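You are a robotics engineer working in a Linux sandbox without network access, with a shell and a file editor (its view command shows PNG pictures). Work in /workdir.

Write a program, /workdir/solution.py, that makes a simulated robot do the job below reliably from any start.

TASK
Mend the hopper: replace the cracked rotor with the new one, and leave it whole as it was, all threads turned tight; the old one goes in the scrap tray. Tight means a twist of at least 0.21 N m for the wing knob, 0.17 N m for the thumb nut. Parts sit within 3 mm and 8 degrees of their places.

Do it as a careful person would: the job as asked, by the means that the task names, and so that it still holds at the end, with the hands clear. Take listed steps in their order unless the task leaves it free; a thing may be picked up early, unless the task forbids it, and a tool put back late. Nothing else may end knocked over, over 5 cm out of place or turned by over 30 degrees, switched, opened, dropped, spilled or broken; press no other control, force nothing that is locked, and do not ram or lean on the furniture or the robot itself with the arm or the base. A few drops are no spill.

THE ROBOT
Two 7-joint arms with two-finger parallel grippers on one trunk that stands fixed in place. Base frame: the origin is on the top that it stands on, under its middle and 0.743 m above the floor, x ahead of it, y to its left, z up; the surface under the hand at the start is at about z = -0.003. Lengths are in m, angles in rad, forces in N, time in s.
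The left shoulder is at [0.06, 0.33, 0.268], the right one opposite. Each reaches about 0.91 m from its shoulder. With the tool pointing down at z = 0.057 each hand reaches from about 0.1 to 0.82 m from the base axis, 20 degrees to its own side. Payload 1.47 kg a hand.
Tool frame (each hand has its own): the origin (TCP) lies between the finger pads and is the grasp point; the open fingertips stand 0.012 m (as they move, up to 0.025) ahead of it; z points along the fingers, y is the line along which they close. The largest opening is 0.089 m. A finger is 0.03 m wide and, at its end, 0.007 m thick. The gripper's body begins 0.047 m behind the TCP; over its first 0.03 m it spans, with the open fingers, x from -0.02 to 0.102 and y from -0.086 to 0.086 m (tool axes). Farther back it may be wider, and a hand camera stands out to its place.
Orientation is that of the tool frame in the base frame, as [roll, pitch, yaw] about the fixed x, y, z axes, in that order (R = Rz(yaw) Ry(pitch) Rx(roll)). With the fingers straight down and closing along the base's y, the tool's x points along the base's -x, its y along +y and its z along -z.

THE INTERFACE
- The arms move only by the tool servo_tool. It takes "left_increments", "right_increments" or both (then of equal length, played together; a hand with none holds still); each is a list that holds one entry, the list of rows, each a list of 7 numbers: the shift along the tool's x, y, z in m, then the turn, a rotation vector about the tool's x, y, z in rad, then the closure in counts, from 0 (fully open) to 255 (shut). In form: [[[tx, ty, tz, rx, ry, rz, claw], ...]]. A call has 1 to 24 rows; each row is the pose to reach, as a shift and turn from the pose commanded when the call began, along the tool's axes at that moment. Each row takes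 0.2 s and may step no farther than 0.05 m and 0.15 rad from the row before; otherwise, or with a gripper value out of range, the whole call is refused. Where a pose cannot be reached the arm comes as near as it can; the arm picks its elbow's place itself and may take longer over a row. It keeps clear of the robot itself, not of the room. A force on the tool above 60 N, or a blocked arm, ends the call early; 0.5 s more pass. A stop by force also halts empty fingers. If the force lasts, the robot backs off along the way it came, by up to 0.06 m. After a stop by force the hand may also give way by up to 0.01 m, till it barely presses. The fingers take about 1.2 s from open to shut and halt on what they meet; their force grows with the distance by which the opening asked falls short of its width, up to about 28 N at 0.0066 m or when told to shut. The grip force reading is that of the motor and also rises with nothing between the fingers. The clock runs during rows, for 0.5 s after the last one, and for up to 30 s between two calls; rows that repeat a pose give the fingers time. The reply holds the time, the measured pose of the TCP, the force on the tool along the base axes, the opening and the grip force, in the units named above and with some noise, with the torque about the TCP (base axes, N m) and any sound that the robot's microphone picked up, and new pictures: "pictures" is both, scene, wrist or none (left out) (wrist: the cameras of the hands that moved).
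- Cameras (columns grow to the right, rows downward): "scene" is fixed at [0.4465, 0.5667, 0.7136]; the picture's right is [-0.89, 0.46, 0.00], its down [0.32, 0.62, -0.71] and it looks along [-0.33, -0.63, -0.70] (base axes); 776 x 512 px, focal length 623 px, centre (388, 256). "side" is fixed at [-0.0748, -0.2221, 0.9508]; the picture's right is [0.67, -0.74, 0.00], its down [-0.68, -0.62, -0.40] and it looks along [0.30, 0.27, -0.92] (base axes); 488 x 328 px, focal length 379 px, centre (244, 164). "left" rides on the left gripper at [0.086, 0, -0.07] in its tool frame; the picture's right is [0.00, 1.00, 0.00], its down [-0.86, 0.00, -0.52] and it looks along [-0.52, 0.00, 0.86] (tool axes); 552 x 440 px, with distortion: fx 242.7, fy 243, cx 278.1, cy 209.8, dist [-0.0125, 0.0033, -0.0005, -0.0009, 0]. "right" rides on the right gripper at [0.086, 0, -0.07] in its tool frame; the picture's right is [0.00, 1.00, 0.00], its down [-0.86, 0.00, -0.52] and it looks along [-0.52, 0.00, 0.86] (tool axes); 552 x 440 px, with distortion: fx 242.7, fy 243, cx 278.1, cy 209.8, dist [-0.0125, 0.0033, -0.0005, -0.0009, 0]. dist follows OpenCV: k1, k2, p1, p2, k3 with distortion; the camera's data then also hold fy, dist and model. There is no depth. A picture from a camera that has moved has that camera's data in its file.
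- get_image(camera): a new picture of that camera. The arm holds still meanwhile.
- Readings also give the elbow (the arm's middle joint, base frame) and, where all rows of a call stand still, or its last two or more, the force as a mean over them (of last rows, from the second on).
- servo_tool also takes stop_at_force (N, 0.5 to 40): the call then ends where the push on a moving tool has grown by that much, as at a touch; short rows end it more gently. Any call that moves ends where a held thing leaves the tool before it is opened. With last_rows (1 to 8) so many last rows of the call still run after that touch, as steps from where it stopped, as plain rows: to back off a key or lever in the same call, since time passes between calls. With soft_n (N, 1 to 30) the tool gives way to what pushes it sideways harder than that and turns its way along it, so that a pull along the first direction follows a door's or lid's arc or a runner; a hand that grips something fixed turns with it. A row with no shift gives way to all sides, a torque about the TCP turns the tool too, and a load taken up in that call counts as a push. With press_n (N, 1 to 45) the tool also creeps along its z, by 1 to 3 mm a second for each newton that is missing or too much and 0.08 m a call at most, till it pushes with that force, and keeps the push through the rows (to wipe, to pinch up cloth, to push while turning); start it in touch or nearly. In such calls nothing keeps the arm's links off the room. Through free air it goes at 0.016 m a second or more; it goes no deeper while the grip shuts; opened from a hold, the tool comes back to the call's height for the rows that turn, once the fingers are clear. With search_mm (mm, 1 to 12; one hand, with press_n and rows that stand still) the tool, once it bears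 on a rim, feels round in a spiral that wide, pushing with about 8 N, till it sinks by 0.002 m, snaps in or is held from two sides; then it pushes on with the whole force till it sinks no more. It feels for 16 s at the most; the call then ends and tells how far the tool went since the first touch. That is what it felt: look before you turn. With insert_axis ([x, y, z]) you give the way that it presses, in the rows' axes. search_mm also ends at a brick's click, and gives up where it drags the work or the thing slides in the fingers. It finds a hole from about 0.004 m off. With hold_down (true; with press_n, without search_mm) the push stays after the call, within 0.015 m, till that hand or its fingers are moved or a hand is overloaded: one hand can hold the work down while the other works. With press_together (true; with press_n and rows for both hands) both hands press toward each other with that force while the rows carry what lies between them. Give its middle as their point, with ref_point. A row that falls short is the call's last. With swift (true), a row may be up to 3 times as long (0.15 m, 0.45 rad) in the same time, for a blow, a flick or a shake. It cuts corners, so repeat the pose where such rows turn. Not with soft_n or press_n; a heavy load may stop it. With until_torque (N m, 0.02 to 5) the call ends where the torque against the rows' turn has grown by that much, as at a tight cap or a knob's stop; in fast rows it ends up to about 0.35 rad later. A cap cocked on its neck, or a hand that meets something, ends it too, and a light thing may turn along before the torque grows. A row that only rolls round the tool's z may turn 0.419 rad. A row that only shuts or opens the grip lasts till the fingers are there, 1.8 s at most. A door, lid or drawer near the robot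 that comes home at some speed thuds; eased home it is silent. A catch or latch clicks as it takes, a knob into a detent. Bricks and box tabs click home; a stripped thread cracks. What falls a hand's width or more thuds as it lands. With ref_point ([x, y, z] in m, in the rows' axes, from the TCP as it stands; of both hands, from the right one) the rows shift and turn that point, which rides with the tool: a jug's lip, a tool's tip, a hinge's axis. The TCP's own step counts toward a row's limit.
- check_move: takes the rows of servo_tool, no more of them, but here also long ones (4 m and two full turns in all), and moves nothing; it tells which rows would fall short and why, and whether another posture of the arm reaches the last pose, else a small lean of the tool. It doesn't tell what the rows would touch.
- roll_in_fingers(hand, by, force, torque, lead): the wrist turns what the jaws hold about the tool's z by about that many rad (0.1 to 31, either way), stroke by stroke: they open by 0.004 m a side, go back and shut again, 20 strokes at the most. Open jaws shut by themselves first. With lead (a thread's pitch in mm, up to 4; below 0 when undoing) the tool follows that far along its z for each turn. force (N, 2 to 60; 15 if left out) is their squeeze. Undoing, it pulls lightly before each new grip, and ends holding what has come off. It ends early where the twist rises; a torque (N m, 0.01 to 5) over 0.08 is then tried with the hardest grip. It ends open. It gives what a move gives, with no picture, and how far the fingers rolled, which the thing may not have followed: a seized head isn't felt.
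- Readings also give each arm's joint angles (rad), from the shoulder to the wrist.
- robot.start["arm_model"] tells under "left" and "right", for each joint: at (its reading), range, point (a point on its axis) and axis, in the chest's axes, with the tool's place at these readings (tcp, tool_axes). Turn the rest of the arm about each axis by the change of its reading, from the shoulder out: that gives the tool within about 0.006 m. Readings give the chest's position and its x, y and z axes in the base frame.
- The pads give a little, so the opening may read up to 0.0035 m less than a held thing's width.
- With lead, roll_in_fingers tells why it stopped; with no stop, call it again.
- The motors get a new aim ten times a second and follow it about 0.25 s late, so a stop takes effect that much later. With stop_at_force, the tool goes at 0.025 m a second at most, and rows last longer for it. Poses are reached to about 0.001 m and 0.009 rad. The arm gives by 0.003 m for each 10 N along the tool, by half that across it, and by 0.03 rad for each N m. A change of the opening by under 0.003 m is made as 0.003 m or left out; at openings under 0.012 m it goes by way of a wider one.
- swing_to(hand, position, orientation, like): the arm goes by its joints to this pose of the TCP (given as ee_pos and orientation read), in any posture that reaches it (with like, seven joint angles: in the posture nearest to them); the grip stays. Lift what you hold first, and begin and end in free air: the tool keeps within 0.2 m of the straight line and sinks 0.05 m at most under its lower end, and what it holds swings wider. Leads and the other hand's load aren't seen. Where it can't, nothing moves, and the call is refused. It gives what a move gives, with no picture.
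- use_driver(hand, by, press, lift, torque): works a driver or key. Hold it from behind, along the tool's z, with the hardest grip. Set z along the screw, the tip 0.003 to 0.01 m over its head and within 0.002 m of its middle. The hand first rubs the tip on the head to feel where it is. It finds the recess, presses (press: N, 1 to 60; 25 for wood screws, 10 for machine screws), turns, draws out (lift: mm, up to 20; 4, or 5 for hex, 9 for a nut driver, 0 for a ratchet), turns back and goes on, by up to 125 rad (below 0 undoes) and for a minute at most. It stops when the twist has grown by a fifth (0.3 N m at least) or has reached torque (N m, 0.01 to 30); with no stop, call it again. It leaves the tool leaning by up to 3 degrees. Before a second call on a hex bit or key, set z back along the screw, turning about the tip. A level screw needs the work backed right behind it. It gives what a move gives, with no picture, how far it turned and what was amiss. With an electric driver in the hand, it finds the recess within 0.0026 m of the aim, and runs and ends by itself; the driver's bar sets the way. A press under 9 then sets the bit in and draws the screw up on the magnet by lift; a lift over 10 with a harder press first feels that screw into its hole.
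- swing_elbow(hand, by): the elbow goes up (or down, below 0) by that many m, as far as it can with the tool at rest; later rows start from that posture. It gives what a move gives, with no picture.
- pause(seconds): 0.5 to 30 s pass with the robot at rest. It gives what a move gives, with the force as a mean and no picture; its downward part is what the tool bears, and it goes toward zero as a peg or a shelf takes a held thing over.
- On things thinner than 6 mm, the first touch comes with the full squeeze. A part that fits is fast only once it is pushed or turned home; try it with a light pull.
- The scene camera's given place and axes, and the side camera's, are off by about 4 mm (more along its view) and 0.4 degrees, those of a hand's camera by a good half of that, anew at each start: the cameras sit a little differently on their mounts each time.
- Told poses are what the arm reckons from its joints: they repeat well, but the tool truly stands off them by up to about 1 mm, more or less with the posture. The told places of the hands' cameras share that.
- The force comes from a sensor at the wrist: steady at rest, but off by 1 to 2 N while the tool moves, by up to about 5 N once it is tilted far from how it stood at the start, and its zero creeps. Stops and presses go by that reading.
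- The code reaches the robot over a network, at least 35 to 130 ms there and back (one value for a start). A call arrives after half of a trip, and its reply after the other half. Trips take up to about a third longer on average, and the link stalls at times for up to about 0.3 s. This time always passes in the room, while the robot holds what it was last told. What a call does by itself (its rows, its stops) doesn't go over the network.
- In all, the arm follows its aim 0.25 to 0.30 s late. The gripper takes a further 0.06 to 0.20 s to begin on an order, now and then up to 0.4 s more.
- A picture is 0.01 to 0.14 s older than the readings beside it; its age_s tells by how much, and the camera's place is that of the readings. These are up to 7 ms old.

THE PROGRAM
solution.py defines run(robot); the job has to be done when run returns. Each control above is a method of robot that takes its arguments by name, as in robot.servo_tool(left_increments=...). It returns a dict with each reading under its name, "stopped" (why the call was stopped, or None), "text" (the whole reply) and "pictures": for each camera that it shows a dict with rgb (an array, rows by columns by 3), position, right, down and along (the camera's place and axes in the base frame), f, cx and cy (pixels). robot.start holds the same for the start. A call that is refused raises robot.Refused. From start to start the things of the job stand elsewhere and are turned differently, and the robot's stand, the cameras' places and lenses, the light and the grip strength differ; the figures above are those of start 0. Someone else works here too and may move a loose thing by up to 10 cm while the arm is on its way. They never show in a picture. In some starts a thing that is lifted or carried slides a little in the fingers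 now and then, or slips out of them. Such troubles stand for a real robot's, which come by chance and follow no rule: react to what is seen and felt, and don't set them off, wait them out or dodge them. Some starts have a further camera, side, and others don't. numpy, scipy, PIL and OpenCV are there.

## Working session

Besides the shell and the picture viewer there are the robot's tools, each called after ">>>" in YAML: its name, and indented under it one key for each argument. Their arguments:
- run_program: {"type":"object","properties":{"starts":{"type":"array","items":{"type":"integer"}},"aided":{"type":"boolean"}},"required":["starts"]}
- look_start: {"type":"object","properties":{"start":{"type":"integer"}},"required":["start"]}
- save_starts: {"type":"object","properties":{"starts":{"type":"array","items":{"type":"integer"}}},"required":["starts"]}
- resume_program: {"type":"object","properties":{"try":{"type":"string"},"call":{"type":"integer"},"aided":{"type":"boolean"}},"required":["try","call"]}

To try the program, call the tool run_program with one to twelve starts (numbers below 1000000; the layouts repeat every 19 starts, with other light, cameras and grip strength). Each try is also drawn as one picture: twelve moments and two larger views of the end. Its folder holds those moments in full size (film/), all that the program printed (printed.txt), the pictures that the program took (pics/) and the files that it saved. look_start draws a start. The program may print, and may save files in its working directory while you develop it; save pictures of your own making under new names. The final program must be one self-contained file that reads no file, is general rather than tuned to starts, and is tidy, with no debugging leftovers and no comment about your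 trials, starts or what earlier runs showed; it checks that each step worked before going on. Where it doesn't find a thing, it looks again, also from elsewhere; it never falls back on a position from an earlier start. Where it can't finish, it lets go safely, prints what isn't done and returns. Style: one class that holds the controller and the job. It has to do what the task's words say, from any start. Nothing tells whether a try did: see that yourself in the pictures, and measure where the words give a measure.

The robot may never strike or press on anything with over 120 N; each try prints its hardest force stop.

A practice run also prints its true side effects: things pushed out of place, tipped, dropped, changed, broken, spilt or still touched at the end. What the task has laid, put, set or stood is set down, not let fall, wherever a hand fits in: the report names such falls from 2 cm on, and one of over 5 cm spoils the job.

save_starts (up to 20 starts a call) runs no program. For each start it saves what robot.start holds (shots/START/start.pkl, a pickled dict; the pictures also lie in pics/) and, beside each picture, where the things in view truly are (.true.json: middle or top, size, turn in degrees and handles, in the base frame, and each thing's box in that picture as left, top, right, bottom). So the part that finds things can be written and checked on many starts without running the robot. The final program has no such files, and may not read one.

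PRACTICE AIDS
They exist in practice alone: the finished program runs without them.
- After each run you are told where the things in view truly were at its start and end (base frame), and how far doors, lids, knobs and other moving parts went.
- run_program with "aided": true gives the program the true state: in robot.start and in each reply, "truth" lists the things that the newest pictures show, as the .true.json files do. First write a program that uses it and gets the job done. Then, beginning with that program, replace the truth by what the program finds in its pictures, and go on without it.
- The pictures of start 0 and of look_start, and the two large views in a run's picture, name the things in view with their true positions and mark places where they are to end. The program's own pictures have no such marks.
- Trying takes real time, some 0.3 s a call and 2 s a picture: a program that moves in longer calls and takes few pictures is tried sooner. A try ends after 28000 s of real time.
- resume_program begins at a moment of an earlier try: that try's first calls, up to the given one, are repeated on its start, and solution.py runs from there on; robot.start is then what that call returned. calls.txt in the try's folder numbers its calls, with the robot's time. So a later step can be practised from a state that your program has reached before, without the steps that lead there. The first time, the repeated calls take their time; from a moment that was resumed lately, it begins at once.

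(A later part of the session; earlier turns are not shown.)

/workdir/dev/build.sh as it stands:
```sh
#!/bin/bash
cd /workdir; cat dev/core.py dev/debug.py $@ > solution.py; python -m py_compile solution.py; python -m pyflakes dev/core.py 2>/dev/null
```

```bash
cd /workdir; sed -n 1500,1515p dev/core.py; cp dev/core.py dev/core_028.py; dev/build.sh; wc -l solution.py; cat dev/sm.py; cat dev/ds.py
```

```text
        yield self.middle(part)
        for hand in HANDS:
            for view in self.lookouts(part, hand):
                views.append(view)
                self.map_table([view])
                if part.lumps:
                    yield from self.sightings(part, views)
                    continue
                part.pose = frame((*view.tool[:2, 3], self.table))
                if self.search([part], [view], 0.25) >= GOOD_MATCH:
                    yield self.middle(part)
                part.pose = last
        yield from self.sightings(part, views, least=1)

    def examine(self, part, place):
        """Try to make out how a part lies, at or near a place; if it is far off, go closer."""
1705 solution.py
"""sm.py NNN : compact summary of a batch"""
import sys,glob,re
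for f in sorted(glob.glob(f'/workdir/runs/{sys.argv[1]}*/log.txt'),key=lambda f:int(re.findall(r'start(\d+)',f)[0])):
    L=open(f).read().split('\n'); out=[]; n=0
    for l in L:
        k=re.match(r'  #(\d+)',l); n=k[1] if k else n
        if l.startswith('!! TROUBLE'): out.append(l[11:].replace('the ','')[:38])
        elif 'heard' in l: out.append(f'#{n} '+l.split('heard')[1][:12])
        elif 'refused' in l or 'out of reach,' in l or 'Error' in l or l.startswith('DROP'): out.append(f'#{n} '+l.split('!!')[-1][:60])
        elif l.startswith('END') and l!='END []': out.append(l)
        k=re.search(r'(v\d+) held (.*) err (\S+) (\S+)d tilt (\S+) slid (\[.*\]) (.*)',l)
        if k and (max(map(abs,eval(k[3])))>1.9 or max(map(abs,eval(k[6])))>2.5): out.append(' '.join(k.groups()).replace(', ',','))
    o=[]
    for x in out:
        if o and o[-1][0]==x: o[-1][1]+=1
        else: o.append([x,1])
    tw=[l.split()[1:] for l in L if l.startswith(' twists')]; tw=[t for t in tw if max(map(int,t[-6:]))>8]
    print(re.findall(r'start(\d+)',f)[0]+':','; '.join(x+(f' x{c}' if c>1 else '') for x,c in o[:14]))
    if len(sys.argv)>2: print('    low',' '.join(l.split()[1] for l in L if l.startswith(' lower'))[:150],'| tw',' / '.join(f'({len(t)}) '+' '.join(t[-5:]) for t in tw))
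"""ds.py NNN : compact story of drops and troubles"""
import sys,glob,re
for f in sorted(glob.glob(f'/workdir/runs/{sys.argv[1]}*/log.txt'),key=lambda f:int(re.findall(r'start(\d+)',f)[0])):
    out=[]; n=0
    for l in open(f).read().split('\n'):
        k=re.match(r'  #(\d+)',l); n=k[1] if k else n
        if l.startswith('DROP'): out.append(f"\n   #{n} D-{l.split(' at ')[0].split()[-1]}")
        elif l.startswith('!! TROUBLE') or 'Letting go' in l:
            if 'slipped' in l and out and ' D-' in out[-1]: continue
            out.append(f"[#{n} "+re.sub('the |thumb |wing |!! TROUBLE |PRINT ','',l)[:34]+']')
        elif ' examine ' in l:
            k=re.search(r'err (\S+) \S+ tilt (\S+).*seated (\d) astray (\d)',l)
            if 'NOT' in l: out.append('no@'+l.split()[0])
            elif k: e=max(map(abs,eval(k[1]))); out.append(k[2]+('S' if k[3]=='1' else '' if k[4]=='1' else 'ok')+(f'(err{e:.0f} {l.split()[0]})' if e>2.5 else ''))
            else: out.append('found')
        elif l.startswith(' pinch'): k=re.search(r'(left|right) score (\S+).*lean (\S+)',l); out.append(f'p{k[1][0]}{k[2]}:{k[3]}')
        elif 'refused' in l: out.append('ref')
        elif 'Error' in l or 'blocked' in l or 'leant' in l or '60 N' in l or 'overload' in l: out.append(f'#{n} '+l[-70:])
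        elif l.startswith('END') and l!='END []': out.append(l[:80])
        k=re.search(r'(v\d+) held (.*) err (\S+) (\S+)d tilt (\S+) slid (\[.*\]) (.*)',l)
        if k and max(map(abs,eval(k[3])))>2.5: out.append(' '.join(k.groups()).replace(', ',','))
    print(re.findall(r'start(\d+)',f)[0]+':','\n'.join(x[:int(sys.argv[2]) if len(sys.argv)>2 else 330] for x in ' '.join(out).split('\n')))
```

>>> run_program:
  starts: [100,101,102,103,104,105,106,107,108,109,110,111]
  aided: true

```text
start 100: the program ran to its end; ended at 1809 s after 826 calls; force stops 0; side effects: none; picture: runs/029_start100/film.png
truly, at the start (base frame, m): hopper base middle [0.247, 0.118, 0.044], turned -61.0 degrees; rotor middle [0.201, 0.422, 0.011], turned -170.0 degrees; hopper bowl middle [0.247, 0.118, 0.093], turned -61.0 degrees; wing knob middle [0.247, 0.118, 0.091], turned -61.0 degrees; thumb nut middle [0.195, 0.212, 0.066], turned -61.0 degrees; thumb nut middle [0.3, 0.025, 0.066], turned -61.0 degrees; cracked rotor middle [0.247, 0.118, 0.066], turned -61.0 degrees; scrap tray top [0.304, -0.167, 0.002], turned -90.0 degrees; scrap tray middle [0.304, -0.167, 0.009], turned -90.0 degrees; leaflet middle [0.554, 0.247, 0.137], turned -76.0 degrees
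truly, at the end (base frame, m): hopper base middle [0.245, 0.118, 0.044], turned -60.0 degrees; rotor middle [0.245, 0.119, 0.066], turned 120.0 degrees; hopper bowl middle [0.245, 0.12, 0.093], turned -60.0 degrees; wing knob middle [0.245, 0.118, 0.091], turned 7.0 degrees; thumb nut middle [0.192, 0.211, 0.066], turned -61.0 degrees; thumb nut middle [0.298, 0.025, 0.066], turned -29.0 degrees; cracked rotor middle [0.303, -0.167, 0.015], turned -90.0 degrees; scrap tray top [0.305, -0.171, 0.002], turned -88.0 degrees
The hopper is mended.

start 101: the program ran to its end; ended at 1511 s after 680 calls; force stops 0; side effects: none; picture: runs/029_start101/film.png
truly, at the start (base frame, m): hopper base middle [0.241, -0.004, 0.036], turned -44.0 degrees; rotor middle [0.313, 0.232, 0.004], turned -169.0 degrees; hopper bowl middle [0.241, -0.004, 0.084], turned -44.0 degrees; wing knob middle [0.241, -0.004, 0.081], turned -44.0 degrees; thumb nut middle [0.168, 0.069, 0.057], turned -44.0 degrees; thumb nut middle [0.315, -0.076, 0.057], turned -44.0 degrees; cracked rotor middle [0.241, -0.004, 0.058], turned -44.0 degrees; scrap tray top [0.325, -0.227, -0.004], turned -90.0 degrees; leaflet middle [0.56, 0.177, 0.134], turned -108.0 degrees; scrap tray middle [0.325, -0.227, 0.003], turned -90.0 degrees
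truly, at the end (base frame, m): hopper base middle [0.242, -0.002, 0.036], turned -45.0 degrees; rotor middle [0.241, -0.002, 0.058], turned 135.0 degrees; hopper bowl middle [0.242, -0.003, 0.084], turned -45.0 degrees; wing knob middle [0.242, -0.002, 0.081], turned 68.0 degrees; thumb nut middle [0.169, 0.071, 0.057], turned -50.0 degrees; thumb nut middle [0.315, -0.076, 0.057], turned 38.0 degrees; cracked rotor middle [0.325, -0.228, 0.008], turned 91.0 degrees; scrap tray top [0.325, -0.227, -0.004], turned -90.0 degrees
The hopper is mended.

start 102: the program ran to its end; ended at 1664 s after 787 calls; force stops 0; side effects: none; picture: runs/029_start102/film.png
truly, at the start (base frame, m): hopper base middle [0.33, 0.131, 0.037], turned -96.0 degrees; rotor middle [0.178, 0.371, 0.004], turned -68.0 degrees; hopper bowl middle [0.33, 0.131, 0.086], turned -96.0 degrees; wing knob middle [0.33, 0.131, 0.083], turned -96.0 degrees; thumb nut middle [0.342, 0.237, 0.058], turned -96.0 degrees; thumb nut middle [0.318, 0.026, 0.058], turned -96.0 degrees; cracked rotor middle [0.33, 0.131, 0.059], turned -96.0 degrees; scrap tray top [0.341, -0.181, -0.004], turned -83.0 degrees; scrap tray middle [0.341, -0.181, 0.003], turned -83.0 degrees; leaflet middle [0.564, 0.2, 0.123], turned -76.0 degrees
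truly, at the end (base frame, m): hopper base middle [0.329, 0.133, 0.037], turned -97.0 degrees; rotor middle [0.329, 0.133, 0.059], turned 143.0 degrees; hopper bowl middle [0.329, 0.132, 0.085], turned -97.0 degrees; wing knob middle [0.329, 0.133, 0.083], turned 33.0 degrees; thumb nut middle [0.341, 0.238, 0.058], turned 28.0 degrees; thumb nut middle [0.317, 0.027, 0.058], turned -36.0 degrees; cracked rotor middle [0.34, -0.182, 0.008], turned -143.0 degrees; scrap tray top [0.341, -0.181, -0.004], turned -83.0 degrees
The hopper is mended.

start 103: the program ran to its end; ended at 1607 s after 727 calls; force stops 0; side effects: none; picture: runs/029_start103/film.png
truly, at the start (base frame, m): hopper base middle [0.242, -0.015, 0.037], turned -109.0 degrees; rotor middle [0.039, 0.212, 0.006], turned -92.0 degrees; hopper bowl middle [0.242, -0.015, 0.084], turned -109.0 degrees; wing knob middle [0.242, -0.015, 0.082], turned -109.0 degrees; thumb nut middle [0.274, 0.081, 0.058], turned -109.0 degrees; thumb nut middle [0.209, -0.112, 0.058], turned -109.0 degrees; cracked rotor middle [0.242, -0.015, 0.059], turned -109.0 degrees; scrap tray top [0.216, -0.271, -0.003], turned -88.0 degrees; leaflet middle [0.506, 0.031, 0.129], turned -88.0 degrees; scrap tray middle [0.216, -0.271, 0.004], turned -88.0 degrees; insulating tape middle [0.546, -0.442, 0.003], turned -88.0 degrees; oil can middle [0.537, 0.528, 0.086], turned -68.0 degrees
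truly, at the end (base frame, m): hopper base middle [0.241, -0.014, 0.037], turned -108.0 degrees; rotor middle [0.241, -0.014, 0.059], turned -168.0 degrees; hopper bowl middle [0.24, -0.015, 0.084], turned -108.0 degrees; wing knob middle [0.241, -0.014, 0.082], turned -131.0 degrees; thumb nut middle [0.273, 0.083, 0.058], turned -16.0 degrees; thumb nut middle [0.208, -0.111, 0.058], turned 170.0 degrees; cracked rotor middle [0.215, -0.271, 0.01], turned -89.0 degrees; scrap tray top [0.216, -0.271, -0.003], turned -88.0 degrees
The hopper is mended.

start 104: the program ran to its end; ended at 2071 s after 957 calls; force stops 0; side effects: none; picture: runs/029_start104/film.png
truly, at the start (base frame, m): hopper base middle [0.178, 0.117, 0.041], turned -106.0 degrees; rotor middle [0.297, 0.368, 0.01], turned 105.0 degrees; hopper bowl middle [0.178, 0.117, 0.088], turned -106.0 degrees; wing knob middle [0.178, 0.117, 0.086], turned -106.0 degrees; thumb nut middle [0.206, 0.215, 0.062], turned -106.0 degrees; thumb nut middle [0.149, 0.019, 0.062], turned -106.0 degrees; cracked rotor middle [0.178, 0.117, 0.063], turned -106.0 degrees; scrap tray top [0.243, -0.182, 0.002], turned -93.0 degrees; leaflet middle [0.557, -0.027, 0.14], turned -95.0 degrees; oil can middle [0.627, 0.591, 0.096], turned -73.0 degrees; scrap tray middle [0.243, -0.182, 0.009], turned -93.0 degrees
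truly, at the end (base frame, m): hopper base middle [0.176, 0.118, 0.041], turned -107.0 degrees; rotor middle [0.176, 0.117, 0.063], turned 13.0 degrees; hopper bowl middle [0.176, 0.117, 0.088], turned -107.0 degrees; wing knob middle [0.176, 0.118, 0.086], turned -91.0 degrees; thumb nut middle [0.205, 0.215, 0.062], turned -123.0 degrees; thumb nut middle [0.147, 0.02, 0.062], turned -101.0 degrees; cracked rotor middle [0.242, -0.182, 0.014], turned -93.0 degrees; scrap tray top [0.243, -0.182, 0.002], turned -93.0 degrees
The hopper is mended.

start 105: the program ran to its end; ended at 1696 s after 759 calls; force stops 0; side effects: none; picture: runs/029_start105/film.png
truly, at the start (base frame, m): hopper base middle [0.326, 0.049, 0.034], turned -93.0 degrees; rotor middle [0.257, 0.395, 0.004], turned -150.0 degrees; hopper bowl middle [0.326, 0.049, 0.078], turned -93.0 degrees; wing knob middle [0.326, 0.049, 0.076], turned -93.0 degrees; thumb nut middle [0.332, 0.144, 0.053], turned -93.0 degrees; thumb nut middle [0.321, -0.046, 0.053], turned -93.0 degrees; cracked rotor middle [0.326, 0.049, 0.054], turned -93.0 degrees; scrap tray top [0.277, -0.202, -0.003], turned -95.0 degrees; leaflet middle [0.539, -0.031, 0.134], turned -98.0 degrees; scrap tray middle [0.277, -0.202, 0.004], turned -95.0 degrees; insulating tape middle [0.584, -0.412, 0.003], turned -95.0 degrees
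truly, at the end (base frame, m): hopper base middle [0.321, 0.052, 0.034], turned -94.0 degrees; rotor middle [0.321, 0.052, 0.054], turned 146.0 degrees; hopper bowl middle [0.321, 0.051, 0.078], turned -94.0 degrees; wing knob middle [0.321, 0.052, 0.076], turned -13.0 degrees; thumb nut middle [0.327, 0.147, 0.053], turned -9.0 degrees; thumb nut middle [0.315, -0.043, 0.053], turned 16.0 degrees; cracked rotor middle [0.277, -0.203, 0.008], turned -96.0 degrees; scrap tray top [0.278, -0.202, -0.003], turned -96.0 degrees
The hopper is mended.

start 106: the program ran to its end; ended at 1550 s after 689 calls; force stops 0; side effects: none; picture: runs/029_start106/film.png
truly, at the start (base frame, m): hopper base middle [0.246, 0.14, 0.04], turned -136.0 degrees; rotor middle [0.279, 0.401, 0.011], turned 18.0 degrees; hopper bowl middle [0.246, 0.14, 0.085], turned -136.0 degrees; wing knob middle [0.246, 0.14, 0.083], turned -136.0 degrees; thumb nut middle [0.316, 0.207, 0.06], turned -136.0 degrees; thumb nut middle [0.176, 0.073, 0.06], turned -136.0 degrees; cracked rotor middle [0.246, 0.14, 0.061], turned -136.0 degrees; scrap tray top [0.279, -0.233, 0.003], turned -86.0 degrees; leaflet middle [0.523, 0.123, 0.122], turned -98.0 degrees; scrap tray middle [0.279, -0.233, 0.009], turned -86.0 degrees; oil can middle [0.571, 0.578, 0.088], turned -66.0 degrees
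truly, at the end (base frame, m): hopper base middle [0.245, 0.14, 0.04], turned -136.0 degrees; rotor middle [0.245, 0.14, 0.061], turned -16.0 degrees; hopper bowl middle [0.245, 0.139, 0.085], turned -136.0 degrees; wing knob middle [0.245, 0.14, 0.083], turned -133.0 degrees; thumb nut middle [0.314, 0.207, 0.06], turned -32.0 degrees; thumb nut middle [0.175, 0.073, 0.06], turned -105.0 degrees; cracked rotor middle [0.279, -0.234, 0.014], turned 153.0 degrees; scrap tray top [0.279, -0.233, 0.003], turned -86.0 degrees
The hopper is mended.

start 107: the program ran to its end; ended at 1855 s after 1086 calls; force stops 0; side effects: none; picture: runs/029_start107/film.png
truly, at the start (base frame, m): hopper base middle [0.311, 0.119, 0.036], turned -100.0 degrees; rotor middle [0.234, 0.341, 0.006], turned -130.0 degrees; hopper bowl middle [0.311, 0.119, 0.08], turned -100.0 degrees; wing knob middle [0.311, 0.119, 0.078], turned -100.0 degrees; thumb nut middle [0.328, 0.214, 0.056], turned -100.0 degrees; thumb nut middle [0.294, 0.024, 0.056], turned -100.0 degrees; cracked rotor middle [0.311, 0.119, 0.056], turned -100.0 degrees; scrap tray top [0.218, -0.217, -0.002], turned -92.0 degrees; leaflet middle [0.522, 0.119, 0.132], turned -88.0 degrees; oil can middle [0.597, 0.557, 0.091], turned -72.0 degrees; scrap tray middle [0.218, -0.217, 0.005], turned -92.0 degrees
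truly, at the end (base frame, m): hopper base middle [0.311, 0.121, 0.036], turned -100.0 degrees; rotor middle [0.311, 0.121, 0.056], turned -160.0 degrees; hopper bowl middle [0.312, 0.121, 0.08], turned -100.0 degrees; wing knob middle [0.311, 0.121, 0.078], turned 95.0 degrees; thumb nut middle [0.328, 0.216, 0.056], turned -98.0 degrees; thumb nut middle [0.294, 0.026, 0.056], turned -26.0 degrees; cracked rotor middle [0.218, -0.217, 0.01], turned -154.0 degrees; scrap tray top [0.218, -0.217, -0.002], turned -92.0 degrees
The hopper is mended.

start 108: the program ran to its end; ended at 1655 s after 729 calls; force stops 0; side effects: none; picture: runs/029_start108/film.png
truly, at the start (base frame, m): hopper base middle [0.176, 0.113, 0.032], turned -87.0 degrees; rotor middle [0.392, 0.295, 0.002], turned -165.0 degrees; hopper bowl middle [0.176, 0.113, 0.078], turned -87.0 degrees; wing knob middle [0.176, 0.113, 0.075], turned -87.0 degrees; thumb nut middle [0.171, 0.211, 0.053], turned -87.0 degrees; thumb nut middle [0.181, 0.015, 0.053], turned -87.0 degrees; cracked rotor middle [0.176, 0.113, 0.053], turned -87.0 degrees; scrap tray top [0.305, -0.143, -0.005], turned -87.0 degrees; leaflet middle [0.587, 0.109, 0.127], turned -88.0 degrees; oil can middle [0.604, 0.666, 0.086], turned -67.0 degrees; scrap tray middle [0.305, -0.143, 0.002], turned -87.0 degrees
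truly, at the end (base frame, m): hopper base middle [0.175, 0.114, 0.032], turned -87.0 degrees; rotor middle [0.175, 0.113, 0.053], turned 152.0 degrees; hopper bowl middle [0.175, 0.114, 0.078], turned -87.0 degrees; wing knob middle [0.175, 0.114, 0.075], turned -46.0 degrees; thumb nut middle [0.171, 0.211, 0.053], turned -121.0 degrees; thumb nut middle [0.18, 0.016, 0.053], turned -74.0 degrees; cracked rotor middle [0.305, -0.143, 0.007], turned -147.0 degrees; scrap tray top [0.305, -0.143, -0.005], turned -87.0 degrees
The hopper is mended.

start 109: the program ran to its end; ended at 1563 s after 759 calls; force stops 0; side effects: none; picture: runs/029_start109/film.png
truly, at the start (base frame, m): hopper base middle [0.267, 0.129, 0.034], turned -5.0 degrees; rotor middle [0.235, 0.482, 0.004], turned 173.0 degrees; hopper bowl middle [0.267, 0.129, 0.08], turned -5.0 degrees; wing knob middle [0.267, 0.129, 0.078], turned -5.0 degrees; thumb nut middle [0.169, 0.138, 0.054], turned -5.0 degrees; thumb nut middle [0.365, 0.12, 0.054], turned -5.0 degrees; cracked rotor middle [0.267, 0.129, 0.055], turned -5.0 degrees; scrap tray top [0.289, -0.11, -0.004], turned -84.0 degrees; scrap tray middle [0.289, -0.11, 0.003], turned -84.0 degrees; oil can middle [0.557, 0.71, 0.088], turned -64.0 degrees; fifty cent tube middle [0.189, 1.081, 0.054], turned -79.0 degrees
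truly, at the end (base frame, m): hopper base middle [0.267, 0.134, 0.034], turned -9.0 degrees; rotor middle [0.267, 0.133, 0.055], turned 51.0 degrees; hopper bowl middle [0.268, 0.134, 0.08], turned -9.0 degrees; wing knob middle [0.267, 0.134, 0.078], turned 45.0 degrees; thumb nut middle [0.17, 0.149, 0.054], turned -11.0 degrees; thumb nut middle [0.365, 0.118, 0.054], turned 163.0 degrees; cracked rotor middle [0.289, -0.112, 0.008], turned 34.0 degrees; scrap tray top [0.289, -0.111, -0.004], turned -85.0 degrees
The hopper is mended.

start 110: the program ran to its end; ended at 1362 s after 654 calls; force stops 0; side effects: none; picture: runs/029_start110/film.png
truly, at the start (base frame, m): hopper base middle [0.242, 0.071, 0.041], turned -169.0 degrees; rotor middle [0.192, 0.329, 0.012], turned -25.0 degrees; hopper bowl middle [0.242, 0.071, 0.086], turned -169.0 degrees; wing knob middle [0.242, 0.071, 0.084], turned -169.0 degrees; thumb nut middle [0.337, 0.089, 0.061], turned -169.0 degrees; thumb nut middle [0.147, 0.052, 0.061], turned -169.0 degrees; cracked rotor middle [0.242, 0.071, 0.062], turned -169.0 degrees; scrap tray top [0.204, -0.185, 0.004], turned -96.0 degrees; leaflet middle [0.514, 0.048, 0.126], turned -88.0 degrees; scrap tray middle [0.204, -0.185, 0.011], turned -96.0 degrees
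truly, at the end (base frame, m): hopper base middle [0.237, 0.073, 0.041], turned -168.0 degrees; rotor middle [0.237, 0.073, 0.062], turned -108.0 degrees; hopper bowl middle [0.238, 0.073, 0.086], turned -168.0 degrees; wing knob middle [0.237, 0.073, 0.084], turned 93.0 degrees; thumb nut middle [0.332, 0.093, 0.061], turned -90.0 degrees; thumb nut middle [0.142, 0.054, 0.061], turned -88.0 degrees; cracked rotor middle [0.203, -0.185, 0.016], turned 145.0 degrees; scrap tray top [0.204, -0.185, 0.004], turned -96.0 degrees
The hopper is mended.

start 111: the program ran to its end; ended at 1581 s after 738 calls; force stops 0; side effects: none; picture: runs/029_start111/film.png
truly, at the start (base frame, m): hopper base middle [0.329, -0.041, 0.036], turned -28.0 degrees; rotor middle [0.169, 0.186, 0.007], turned -4.0 degrees; hopper bowl middle [0.329, -0.041, 0.08], turned -28.0 degrees; wing knob middle [0.329, -0.041, 0.078], turned -28.0 degrees; thumb nut middle [0.246, 0.004, 0.056], turned -28.0 degrees; thumb nut middle [0.413, -0.086, 0.056], turned -28.0 degrees; cracked rotor middle [0.329, -0.041, 0.056], turned -28.0 degrees; scrap tray top [0.289, -0.23, 0.0], turned -95.0 degrees; leaflet middle [0.601, 0.109, 0.125], turned -100.0 degrees; scrap tray middle [0.289, -0.23, 0.007], turned -95.0 degrees; insulating tape middle [0.598, -0.436, 0.005], turned -95.0 degrees
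truly, at the end (base frame, m): hopper base middle [0.328, -0.042, 0.036], turned -29.0 degrees; rotor middle [0.328, -0.042, 0.056], turned -29.0 degrees; hopper bowl middle [0.328, -0.042, 0.08], turned -29.0 degrees; wing knob middle [0.328, -0.042, 0.078], turned -134.0 degrees; thumb nut middle [0.245, 0.005, 0.056], turned 40.0 degrees; thumb nut middle [0.411, -0.088, 0.056], turned -22.0 degrees; cracked rotor middle [0.289, -0.231, 0.011], turned -35.0 degrees; scrap tray top [0.289, -0.23, 0.0], turned -95.0 degrees
The hopper is mended.
```

```bash
cd /workdir; python dev/sm.py 029 1 | cut -c1-420
```

```text
100: thumb nut slipped out of fingers; #183 : thud']; thumb nut slipped out of fingers; #241  swing_to refused: it found no way there; nothing moved; arm was stopped on its way x2
    low -0.3 1.5 0.8 10.3 1.5 0.9 | tw (14) 29 29 29 28 41 / (2) 25 46 / (6) 3 21 31 25 34
101: v22 wing knob [0.0,0.8,-2.8] 22.8 0/0 [0.0,0.0,0.0] q0.13/0.42/5
    low 0.0 0.2 0.1 2.6 3.0 3.5 3.8 3.2 3.6 -0.2 3.1 2.8 3.4 3.3 3.5 3.3 -0.4 | tw (13) 29 29 29 27 26 / (6) 20 20 24 29 35 / (6) 18 21 20 27 35
102: new rotor does not come away x2; #395  ["left hand out of reach,approached as far as the arm can: ; #396  ["left hand out of reach,approached as far as the arm can: ; #397  ["left hand out of reach,approached as far as the arm can: ; #398  ["left hand out of reach,approached as far as the arm can: ; #399  ["left hand out of reach,approached as far as the arm can: ; arm fell short
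    low 20.5 2.1 2.4 -0.0 -0.0 3.8 3.8 2.7 3.6 2.9 3.6 3.6 3.3 3.6 2.8 3.6 3.6 3.0 3.7 3.4 3.4 3.4 -0.2 3.2 2.8 3.5 2.4 3.4 3.6 -0.1 | tw (14) 22 24 24 23 45 / (1) 46 / (3) 31 31 40
103: v14 thumb nut [1.0,1.3,-2.3] 0.1 0/0 [-1.5,0.1,-0.0] q0.85/0.85/1; #356  ['left hand out of reach,approached as far as the arm can: ; arm fell short
    low 0.1 0.8 0.5 3.0 0.8 3.0 2.3 3.4 2.9 2.6 3.4 0.4 | tw (26) 12 13 19 29 61 / (2) 32 38 / (10) 7 20 24 10 35
104: v21 bowl [-0.1,0.1,-0.6] 0.2 1/1 [-0.4,0.4,4.2] q0.35/0.89/256; new rotor is not between fingers; thumb nut slipped out of fingers x2; #943  swing_to refused: it found no way there; nothing moved; #949  ['left hand out of reach,approached as far as the arm can: ; #950  ['left hand out of reach,approached as far as the arm can: 
    low -0.1 0.6 -0.6 2.9 0.9 3.2 3.0 3.8 0.7 | tw (27) 12 11 13 20 36 / (8) 21 18 31 25 27 / (6) 15 16 26 27 35
105: v10 thumb nut [-0.3,-2.1,-1.3] 0.0 0/0 [-2.0,0.2,-0.0] q0.63/0.63/1
    low 18.6 0.1 0.2 1.8 2.7 2.9 2.9 -0.8 3.0 2.3 2.9 2.7 2.8 2.7 2.8 2.4 2.7 2.2 2.2 2.3 2.2 2.0 -1.3 | tw (16) 31 31 32 31 32 / (16) 7 3 7 15 22 / (32) 0 9 16 28 21
106: new rotor is not between fingers
    low 0.3 0.5 0.6 3.4 3.3 3.4 3.1 3.3 3.0 3.2 0.3 3.2 3.7 0.6 | tw (13) 23 24 23 23 33 / (5) 18 24 18 30 37 / (3) 18 23 33
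107: thumb nut slipped out of fingers; #112  ["left hand out of reach,approached as far as the arm can: ; #113  ["left hand out of reach,approached as far as the arm can: ; thumb nut does not come loose x4; v36 wing knob [0.3,0.1,-3.8] 21.8 0/0 [0.0,0.0,0.0] q0.25/0.43/5; wing knob is not between fingers; v55 bowl [-0.5,-0.3,0.8] 0.2 0/0 [-1.1,-0.2,5.1] q0.16/0.87/256
    low 0.6 -1.2 0.4 3.3 3.3 -1.1 3.5 2.6 3.5 2.6 2.8 3.5 -1.2 | tw (60) 31 24 16 9 16 / (60) 31 26 17 11 15 / (60) 27 22 13 8 13 / (60) 30 23 16 8 16 / (28) 27 26 28 25 43 / (12) 12 4 13 18 27 / (22) 10 -1 12 18 30
108: wing knob slipped out of fingers; arm was stopped on its way x3
    low 0.1 0.8 1.0 1.4 0.8 0.8 | tw (9) 28 30 31 30 30 / (7) 25 25 32 21 22 / (19) 8 8 21 25 25
109: arm was stopped on its way; something is in way of bowl; v56 bowl [-1.1,-0.3,-0.8] 1.2 3/0 [-0.2,-1.3,2.6] q0.37/0.84/256; v57 bowl [-1.9,-0.9,0.2] 1.1 3/1 [-3.0,-0.2,-1.2] q0.45/0.86/56; v61 thumb nut [-2.1,-0.1,-0.7] 0.4 1/0 [-0.5,0.4,-0.0] q0.67/0.67/1
    low 19.1 2.0 2.5 1.6 2.4 -1.7 16.7 2.5 3.1 3.3 3.5 3.3 2.7 3.3 3.0 2.2 3.1 -1.7 -1.8 | tw (28) 14 21 22 22 43 / (5) 13 16 13 28 33 / (4) 23 20 18 34
110: thumb nut is not between fingers; thumb nut has moved
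    low 18.8 2.1 -0.8 13.3 -0.9 -0.8 | tw (28) 19 18 20 22 39 / (7) 17 26 30 30 32 / (17) 14 28 27 30 31
111: 
    low 0.3 -1.0 -0.2 -0.7 2.8 -0.8 | tw (28) 30 29 28 31 32 / (27) 5 4 6 11 21 / (56) 17 15 13 10 26
```

```bash
cd /workdir; grep -n -B7 -A3 "TROUBLE the arm was stopped" runs/029_start100/log.txt | cut -c1-230 | head -30; echo; grep -n -B5 -A2 "TROUBLE the arm was stopped" runs/029_start108/log.txt | cut -c1-230 | head -30; echo; grep -n -B6 -A22 "TROUBLE the arm was stopped" runs/029_start109/log.txt | cut -c1-230 | head -40
```

```text
712-  #805 1789s glide r [303.4,-166.4,283.2] y57 F[1.1,-0.7,1.1] Tz0.01 g88.8/0.1  !! ['hardest press of base,trunk or arm so far: 62 N']
713- v73 locate cracked rotor err [-0.0,1.3,-0.8] -0.1d tilt 0/0 moved 1.2 q[0.9]
714- v74 locate scrap tray err [-0.5,0.3,-0.5] -0.1d tilt 0/0 moved 1.1 q[1.0]
715-PRINT The hopper is mended.
716-== move the hand clear (call 809)
717-  #811 1795s glide r [302.8,-166.2,549.9] y57 F[1.1,-0.8,1.0] Tz0.02 g88.8/0.1  !! ['hardest press of base,trunk or arm so far: 62 N']
718-  #812 1799s glide r [282.8,-307.8,549.7] y164 F[1.1,-0.7,0.9] Tz0.01 g88.8/0.1 SR 16: the arm was blocked (forearm on something outside) !! ['the right forearm leant on something,up to 26 N','hardest press of base,trunk or ar
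719:!! TROUBLE the arm was stopped on its way
720-PRINT Trying to move the hand clear: the arm was stopped on its way
721-  #813 1800s set_gap r [282.8,-307.8,549.8] y164 F[1.1,-0.8,1.0] Tz0.0 g88.8/0.0  !! ['hardest press of base,trunk or arm so far: 62 N']
722-  #814 1801s withdraw r [282.8,-307.9,549.8] y164 F[1.1,-0.7,1.0] Tz0.0 g88.8/0.0  !! ['hardest press of base,trunk or arm so far: 62 N']
723-  #815 1802s set_gap r [282.8,-307.9,549.8] y164 F[1.0,-0.8,0.9] Tz0.0 g88.8/0.0  !! ['hardest press of base,trunk or arm so far: 62 N']
724-  #816 1802s withdraw r [282.8,-307.9,549.8] y164 F[1.1,-0.7,1.0] Tz0.0 g88.8/0.0  !! ['hardest press of base,trunk or arm so far: 62 N']
725-  #818 1805s glide r [281.3,-321.3,548.9] y175 F[1.0,-0.6,1.0] Tz0.0 g88.8/0.2 SR 3: the arm was blocked (forearm on something outside) !! ['the right forearm leant on something,up to 69 N','hardest press of base,trunk or arm 
726:!! TROUBLE the arm was stopped on its way
727-PRINT Trying to move the hand clear: the arm was stopped on its way
728-  #819 1805s set_gap r [281.2,-321.4,549.0] y175 F[1.1,-0.7,1.0] Tz0.01 g88.8/0.0  !! ['hardest press of base,trunk or arm so far: 69 N']
729-  #820 1806s withdraw r [281.2,-321.5,549.0] y175 F[1.1,-0.6,0.9] Tz0.0 g88.8/0.1  !! ['hardest press of base,trunk or arm so far: 69 N']

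649- v55 locate scrap tray err [0.7,0.9,-1.6] -89.8d tilt 0/0 moved 0.0 q[1.0]
650-PRINT The hopper is mended.
651-== move the hand clear (call 706)
652-  #708 1636s glide r [305.5,-143.1,550.3] y57 F[-0.9,-0.9,-0.2] Tz-0.01 g88.9/0.1  !! ['hardest press of base,trunk or arm so far: 53 N']
653-  #709 1640s glide r [288.1,-281.9,549.0] y150 F[-1.0,-0.7,0.0] Tz0.0 g88.9/0.0 SR 14: the arm was blocked (forearm on something outside) !! ['the right forearm leant on something,up to 44 N','hardest press of base,trunk or ar
654:!! TROUBLE the arm was stopped on its way
655-PRINT Trying to move the hand clear: the arm was stopped on its way
656-  #710 1641s set_gap r [288.2,-282.1,549.0] y150 F[-1.1,-0.9,0.0] Tz0.0 g88.9/0.1  !! ['hardest press of base,trunk or arm so far: 53 N']
657-  #711 1642s withdraw r [288.1,-282.1,549.0] y150 F[-1.0,-0.6,-0.1] Tz0.0 g88.9/0.1  !! ['hardest press of base,trunk or arm so far: 53 N']
658-  #712 1643s set_gap r [288.1,-282.1,549.0] y150 F[-1.0,-0.6,0.1] Tz0.0 g88.9/0.0  !! ['hardest press of base,trunk or arm so far: 53 N']
659-  #713 1644s withdraw r [288.1,-282.1,549.0] y150 F[-1.0,-0.7,0.1] Tz0.0 g88.9/0.0  !! ['hardest press of base,trunk or arm so far: 53 N']
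660-  #715 1646s glide r [286.1,-297.8,549.3] y160 F[-0.7,-0.6,0.0] Tz-0.01 g88.9/0.1 SR 3: the arm was blocked (forearm on something outside) !! ['the right forearm leant on something,up to 40 N','hardest press of base,trunk or a
661:!! TROUBLE the arm was stopped on its way
662-PRINT Trying to move the hand clear: the arm was stopped on its way
663-  #716 1646s set_gap r [286.0,-297.9,549.3] y160 F[-1.2,-0.4,0.0] Tz-0.01 g88.9/0.0  !! ['hardest press of base,trunk or arm so far: 53 N']
664-  #717 1647s withdraw r [286.0,-297.9,549.3] y160 F[-1.1,-0.5,0.2] Tz-0.01 g88.9/0.1  !! ['hardest press of base,trunk or arm so far: 53 N']
665-  #718 1648s set_gap r [286.0,-297.9,549.3] y160 F[-1.1,-0.5,0.1] Tz-0.01 g88.9/0.1  !! ['hardest press of base,trunk or arm so far: 53 N']
666-  #719 1649s withdraw r [286.0,-297.9,549.3] y160 F[-1.0,-0.6,0.2] Tz-0.01 g88.9/0.0  !! ['hardest press of base,trunk or arm so far: 53 N']
667-  #721 1651s glide r [282.8,-315.4,549.3] y171 F[-1.1,-0.6,0.1] Tz0.0 g88.9/0.0 SR 3: the arm was blocked (forearm on something outside) !! ['the right forearm leant on something,up to 51 N','hardest press of base,trunk or arm
668:!! TROUBLE the arm was stopped on its way
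669-PRINT Trying to move the hand clear: the arm was stopped on its way
670-  #722 1652s set_gap r [282.8,-315.5,549.3] y171 F[-1.1,-0.6,0.0] Tz0.0 g88.9/0.0  !! ['hardest press of base,trunk or arm so far: 53 N']

134-  #155 408s is_fast l [169.2,139.1,83.7] y18 F[0.0,0.1,-0.6] Tz0.0 g23.9/18.3  
135-  #156 409s is_fast l [169.2,139.2,84.6] y18 F[0.2,0.2,-0.7] Tz-0.01 g23.9/18.8  
136-  #157 410s is_fast l [169.2,139.1,84.5] y18 F[0.0,0.2,-0.7] Tz0.0 g23.9/18.2  
137-  #158 412s set_gap l [168.8,138.9,84.8] y18 F[2.0,2.0,-0.3] Tz0.0 g23.9/26.8  
138-  #159 414s take l [168.8,139.0,116.8] y18 F[0.0,0.3,-0.8] Tz0.0 g23.9/27.1  
139-  #161 415s glide l [169.0,139.0,177.2] y18 F[0.1,-0.1,-0.3] Tz0.0 g12.0/1.3 SR 4: the held thing left the tool 
140:!! TROUBLE the arm was stopped on its way
141-PRINT Trying to take off the thumb nut: the arm was stopped on its way
142-  #162 416s withdraw l [169.0,139.4,181.6] y18 F[0.3,0.0,-0.3] Tz0.0 g0.0/22.6  
143-PRINT Letting go: the thumb nut slipped out of the fingers
144-  #163 418s set_gap l [169.0,139.3,181.5] y18 F[0.3,0.1,-0.3] Tz0.0 g42.0/0.0  
145-  #164 419s withdraw l [169.1,138.9,182.3] y18 F[0.1,0.1,-0.3] Tz0.0 g42.0/0.0  
146- track 164
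147-  #165 420s set_gap l [169.1,138.9,182.2] y18 F[0.1,0.1,-0.3] Tz-0.01 g88.4/0.1  
148-  #167 422s glide l [153.3,139.6,182.1] y-0 F[-0.2,0.1,-0.2] Tz0.0 g88.4/0.0  
149-  #168 423s glide l [152.3,139.1,136.1] y0 F[0.1,0.2,0.1] Tz-0.01 g88.4/0.1  
150-  #171 425s set_gap l [152.2,139.0,136.4] y0 F[0.2,0.2,0.1] Tz0.0 g88.4/0.1  
151-  #173 426s glide l [152.4,138.8,166.5] y0 F[0.2,0.2,-0.1] Tz-0.02 g88.4/0.1  
152-  #174 432s glide l [145.6,139.1,166.7] y180 F[0.3,0.2,0.2] Tz-0.02 g88.4/0.0  
153-  #175 433s glide l [144.2,140.0,134.2] y-180 F[0.3,0.2,0.2] Tz0.0 g88.4/0.1  
154-  #178 436s set_gap l [144.3,140.1,134.4] y-180 F[0.2,0.1,0.2] Tz0.0 g88.4/0.1  
155-  #180 437s glide l [144.2,139.2,185.7] y-180 F[0.1,0.0,0.4] Tz0.0 g88.4/0.1  
156-  #181 441s glide l [156.0,116.4,185.3] y60 F[-0.1,0.3,-0.2] Tz0.0 g88.4/0.0  
157- v14 locate hopper err [0.1,0.7,-0.2] 0.5d tilt 0/0 moved 1.5 q[0.69, 0.69, 0.22, 0.15, 0.12, 0.19, 0.82, 0.66]
158-  #184 449s set_gap l [156.0,116.6,185.2] y60 F[-0.1,0.3,-0.2] Tz-0.01 g88.4/0.1  
159-  #186 450s glide l [125.6,143.3,184.3] y30 F[0.2,0.2,0.0] Tz0.0 g88.4/0.0  
160-  #187 452s glide l [124.1,143.1,83.2] y30 F[0.2,0.2,-0.1] Tz-0.01 g88.4/0.2  
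161-  #190 454s set_gap l [124.1,143.1,83.5] y30 F[0.0,0.3,-0.1] Tz-0.01 g88.4/0.0  
162-  #191 455s swing l [124.2,143.5,141.3] y30 F[-0.1,0.3,-0.2] Tz-0.01 g88.4/0.1  
```

```bash
cd /workdir; for f in runs/02[5-9]_start*/log.txt; do r=$(grep -n -m3 -E "leant|blocked|struck" $f | cut -c1-260); [ -n "$r" ] && echo "$f" && echo "$r"; done | head -50; grep -L "hardest press" runs/029*/log.txt
```

```text
runs/027_start18/log.txt
188:  #234 479s swing r [237.6,201.2,344.2] y-174 F[-0.6,-0.7,0.6] Tz0.02 g35.6/0.0 stopped: the arm was blocked !! ['the right wrist leant on something,up to 48 N','stops so far: 1']
runs/029_start100/log.txt
710:  #802 1784s swing r [310.0,-133.5,283.3] y173 F[1.1,-0.9,0.9] Tz0.02 g88.8/0.2 stopped: the arm was blocked !! ['the right forearm leant on something,up to 62 N','hardest press of base,trunk or arm so far: 62 N']
718:  #812 1799s glide r [282.8,-307.8,549.7] y164 F[1.1,-0.7,0.9] Tz0.01 g88.8/0.1 SR 16: the arm was blocked (forearm on something outside) !! ['the right forearm leant on something,up to 26 N','hardest press of base,trunk or arm so far: 62 N']
725:  #818 1805s glide r [281.3,-321.3,548.9] y175 F[1.0,-0.6,1.0] Tz0.0 g88.8/0.2 SR 3: the arm was blocked (forearm on something outside) !! ['the right forearm leant on something,up to 69 N','hardest press of base,trunk or arm so far: 69 N']
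runs/029_start108/log.txt
645:  #699 1626s swing r [309.1,-105.4,276.0] y172 F[-1.0,-0.5,0.1] Tz-0.01 g88.9/0.1 stopped: the arm was blocked (forearm on something outside) !! ['the right forearm leant on something,up to 54 N','hardest press of base,trunk or arm so far: 53 N']
653:  #709 1640s glide r [288.1,-281.9,549.0] y150 F[-1.0,-0.7,0.0] Tz0.0 g88.9/0.0 SR 14: the arm was blocked (forearm on something outside) !! ['the right forearm leant on something,up to 44 N','hardest press of base,trunk or arm so far: 53 N']
660:  #715 1646s glide r [286.1,-297.8,549.3] y160 F[-0.7,-0.6,0.0] Tz-0.01 g88.9/0.1 SR 3: the arm was blocked (forearm on something outside) !! ['the right forearm leant on something,up to 40 N','hardest press of base,trunk or arm so far: 53 N']
runs/029_start101/log.txt
runs/029_start102/log.txt
runs/029_start103/log.txt
runs/029_start104/log.txt
runs/029_start105/log.txt
runs/029_start106/log.txt
runs/029_start107/log.txt
runs/029_start109/log.txt
runs/029_start110/log.txt
runs/029_start111/log.txt
```

View /workdir/runs/029_start108/film.png

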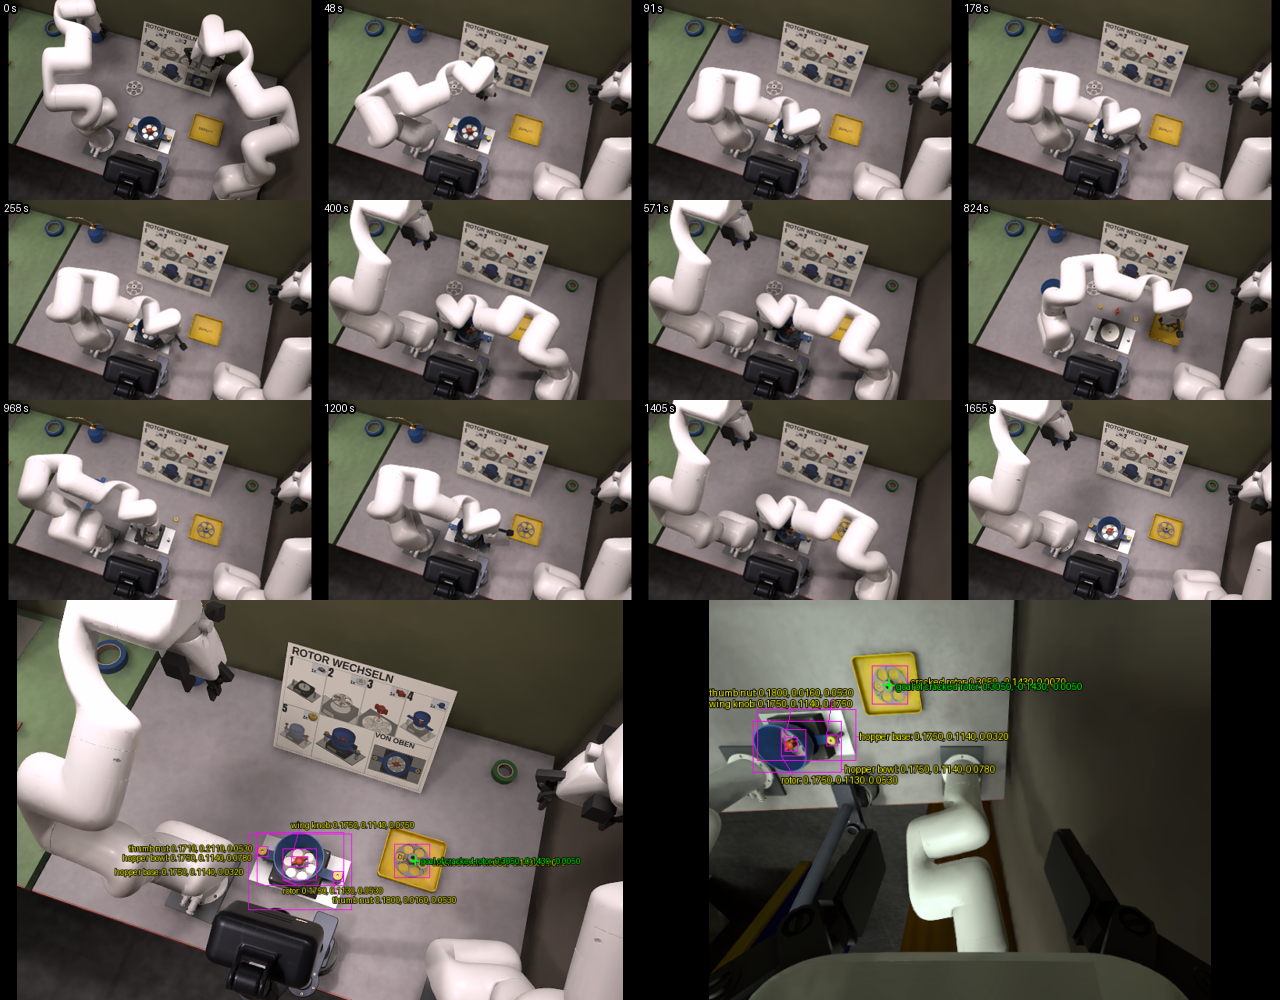

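```bash
cd /workdir; sed -n 636,648p runs/029_start108/log.txt | cut -c1-200; grep -E "^ *(69[5-9]|70[0-2])\b" runs/029_start108/calls.txt | cut -c1-400; ls runs/029_start108 runs/029_start108/film; sed -n 704,712p runs/029_start100/log.txt | cut -c1-200
```

```text
  #691 1614s wrench r [170.8,211.6,74.4] y104 F[-0.5,-0.2,-0.1] Tz0.22 g23.2/28.2  
  #692 1615s wrench r [170.7,212.0,74.4] y101 F[-0.5,-0.2,0.3] Tz0.26 g23.6/27.3  
  #693 1616s wrench r [170.8,211.8,74.4] y98 F[-0.7,-0.6,0.3] Tz0.26 g23.6/28.0  
 twists 10 16 18 16 21 30 23 15 20 14 13 17 12 11 8 8 21 25 25
  #694 1617s set_gap r [170.8,211.7,74.4] y97 F[-0.7,-0.6,0.2] Tz-0.02 g41.4/0.1  
  #695 1619s release r [171.3,211.6,154.3] y97 F[-0.8,-0.5,-0.6] Tz-0.01 g41.4/0.0  
 v53 locate thumb nut err [-0.0,0.8,-0.9] -0.4d tilt 0/0 moved 0.5 q[0.67, 0.67, 0.24, 0.22, 0.23, 0.16, 0.8, 0.57]
== see that the cracked rotor is still in the tray (call 697)
  #698 1622s set_gap r [171.2,211.8,154.1] y97 F[-1.0,-0.8,0.0] Tz-0.01 g88.9/0.1  
  #699 1626s swing r [309.1,-105.4,276.0] y172 F[-1.0,-0.5,0.1] Tz-0.01 g88.9/0.1 stopped: the arm was blocked (forearm on something outside) !! ['the right forearm leant on something,up to 54 N','har
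  #700 1627s set_gap r [309.0,-105.4,275.9] y172 F[-1.0,-0.7,0.0] Tz-0.01 g88.9/0.1  !! ['hardest press of base,trunk or arm so far: 53 N']
  #702 1631s glide r [305.8,-142.5,280.6] y57 F[-0.9,-0.6,0.2] Tz-0.02 g88.9/0.0  !! ['hardest press of base,trunk or arm so far: 53 N']
 v54 locate cracked rotor err [0.3,0.5,-1.0] -0.9d tilt 0/0 moved 0.1 q[0.89]
695 1618.6 s servo_tool
696 1619.7 s pause
697 1619.7 s get_image
698 1622.5 s servo_tool
699 1626.2 s swing_to
700 1627.0 s servo_tool
701 1627.1 s check_move
702 1630.7 s servo_tool
runs/029_start108:
calls.txt
film
film.png
log.txt
pics
printed.txt
solution.py
state_0.pkl
state_126.pkl
state_241.pkl
state_268.pkl
state_347.pkl
state_363.pkl
state_38.pkl
state_391.pkl
state_420.pkl
state_490.pkl
state_516.pkl
state_603.pkl
state_697.pkl
state_706.pkl
v

runs/029_start108/film:
00_0s.png
01_48s.png
02_91s.png
03_178s.png
04_255s.png
05_400s.png
06_571s.png
07_824s.png
08_968s.png
09_1200s.png
10_1405s.png
11_1655s.png
  #796 1774s set_gap r [192.2,210.0,85.7] y106 F[1.1,-0.8,1.0] Tz0.01 g43.6/0.0  
  #797 1775s release r [192.2,210.1,166.0] y105 F[1.2,-0.8,0.6] Tz0.0 g43.6/0.1  
 v72 locate thumb nut err [-0.2,0.2,-1.1] 0.5d tilt 0/0 moved 1.6 q[0.58, 0.59, 0.18, 0.27, 0.24, 0.24, 0.76, 0.5]
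== see that the cracked rotor is still in the tray (call 799)
  #800 1779s set_gap r [192.2,210.3,165.7] y105 F[1.2,-0.8,0.8] Tz0.01 g88.8/0.0  
  #801 1780s swing r [192.5,210.4,197.7] y105 F[1.0,-0.8,0.6] Tz0.0 g88.8/0.0  
  #802 1784s swing r [310.0,-133.5,283.3] y173 F[1.1,-0.9,0.9] Tz0.02 g88.8/0.2 stopped: the arm was blocked !! ['the right forearm leant on something,up to 62 N','hardest press of base,trunk or arm s
  #803 1785s set_gap r [310.0,-133.5,283.3] y173 F[1.2,-0.8,1.0] Tz0.01 g88.8/0.1  !! ['hardest press of base,trunk or arm so far: 62 N']
  #805 1789s glide r [303.4,-166.4,283.2] y57 F[1.1,-0.7,1.1] Tz0.01 g88.8/0.1  !! ['hardest press of base,trunk or arm so far: 62 N']
```

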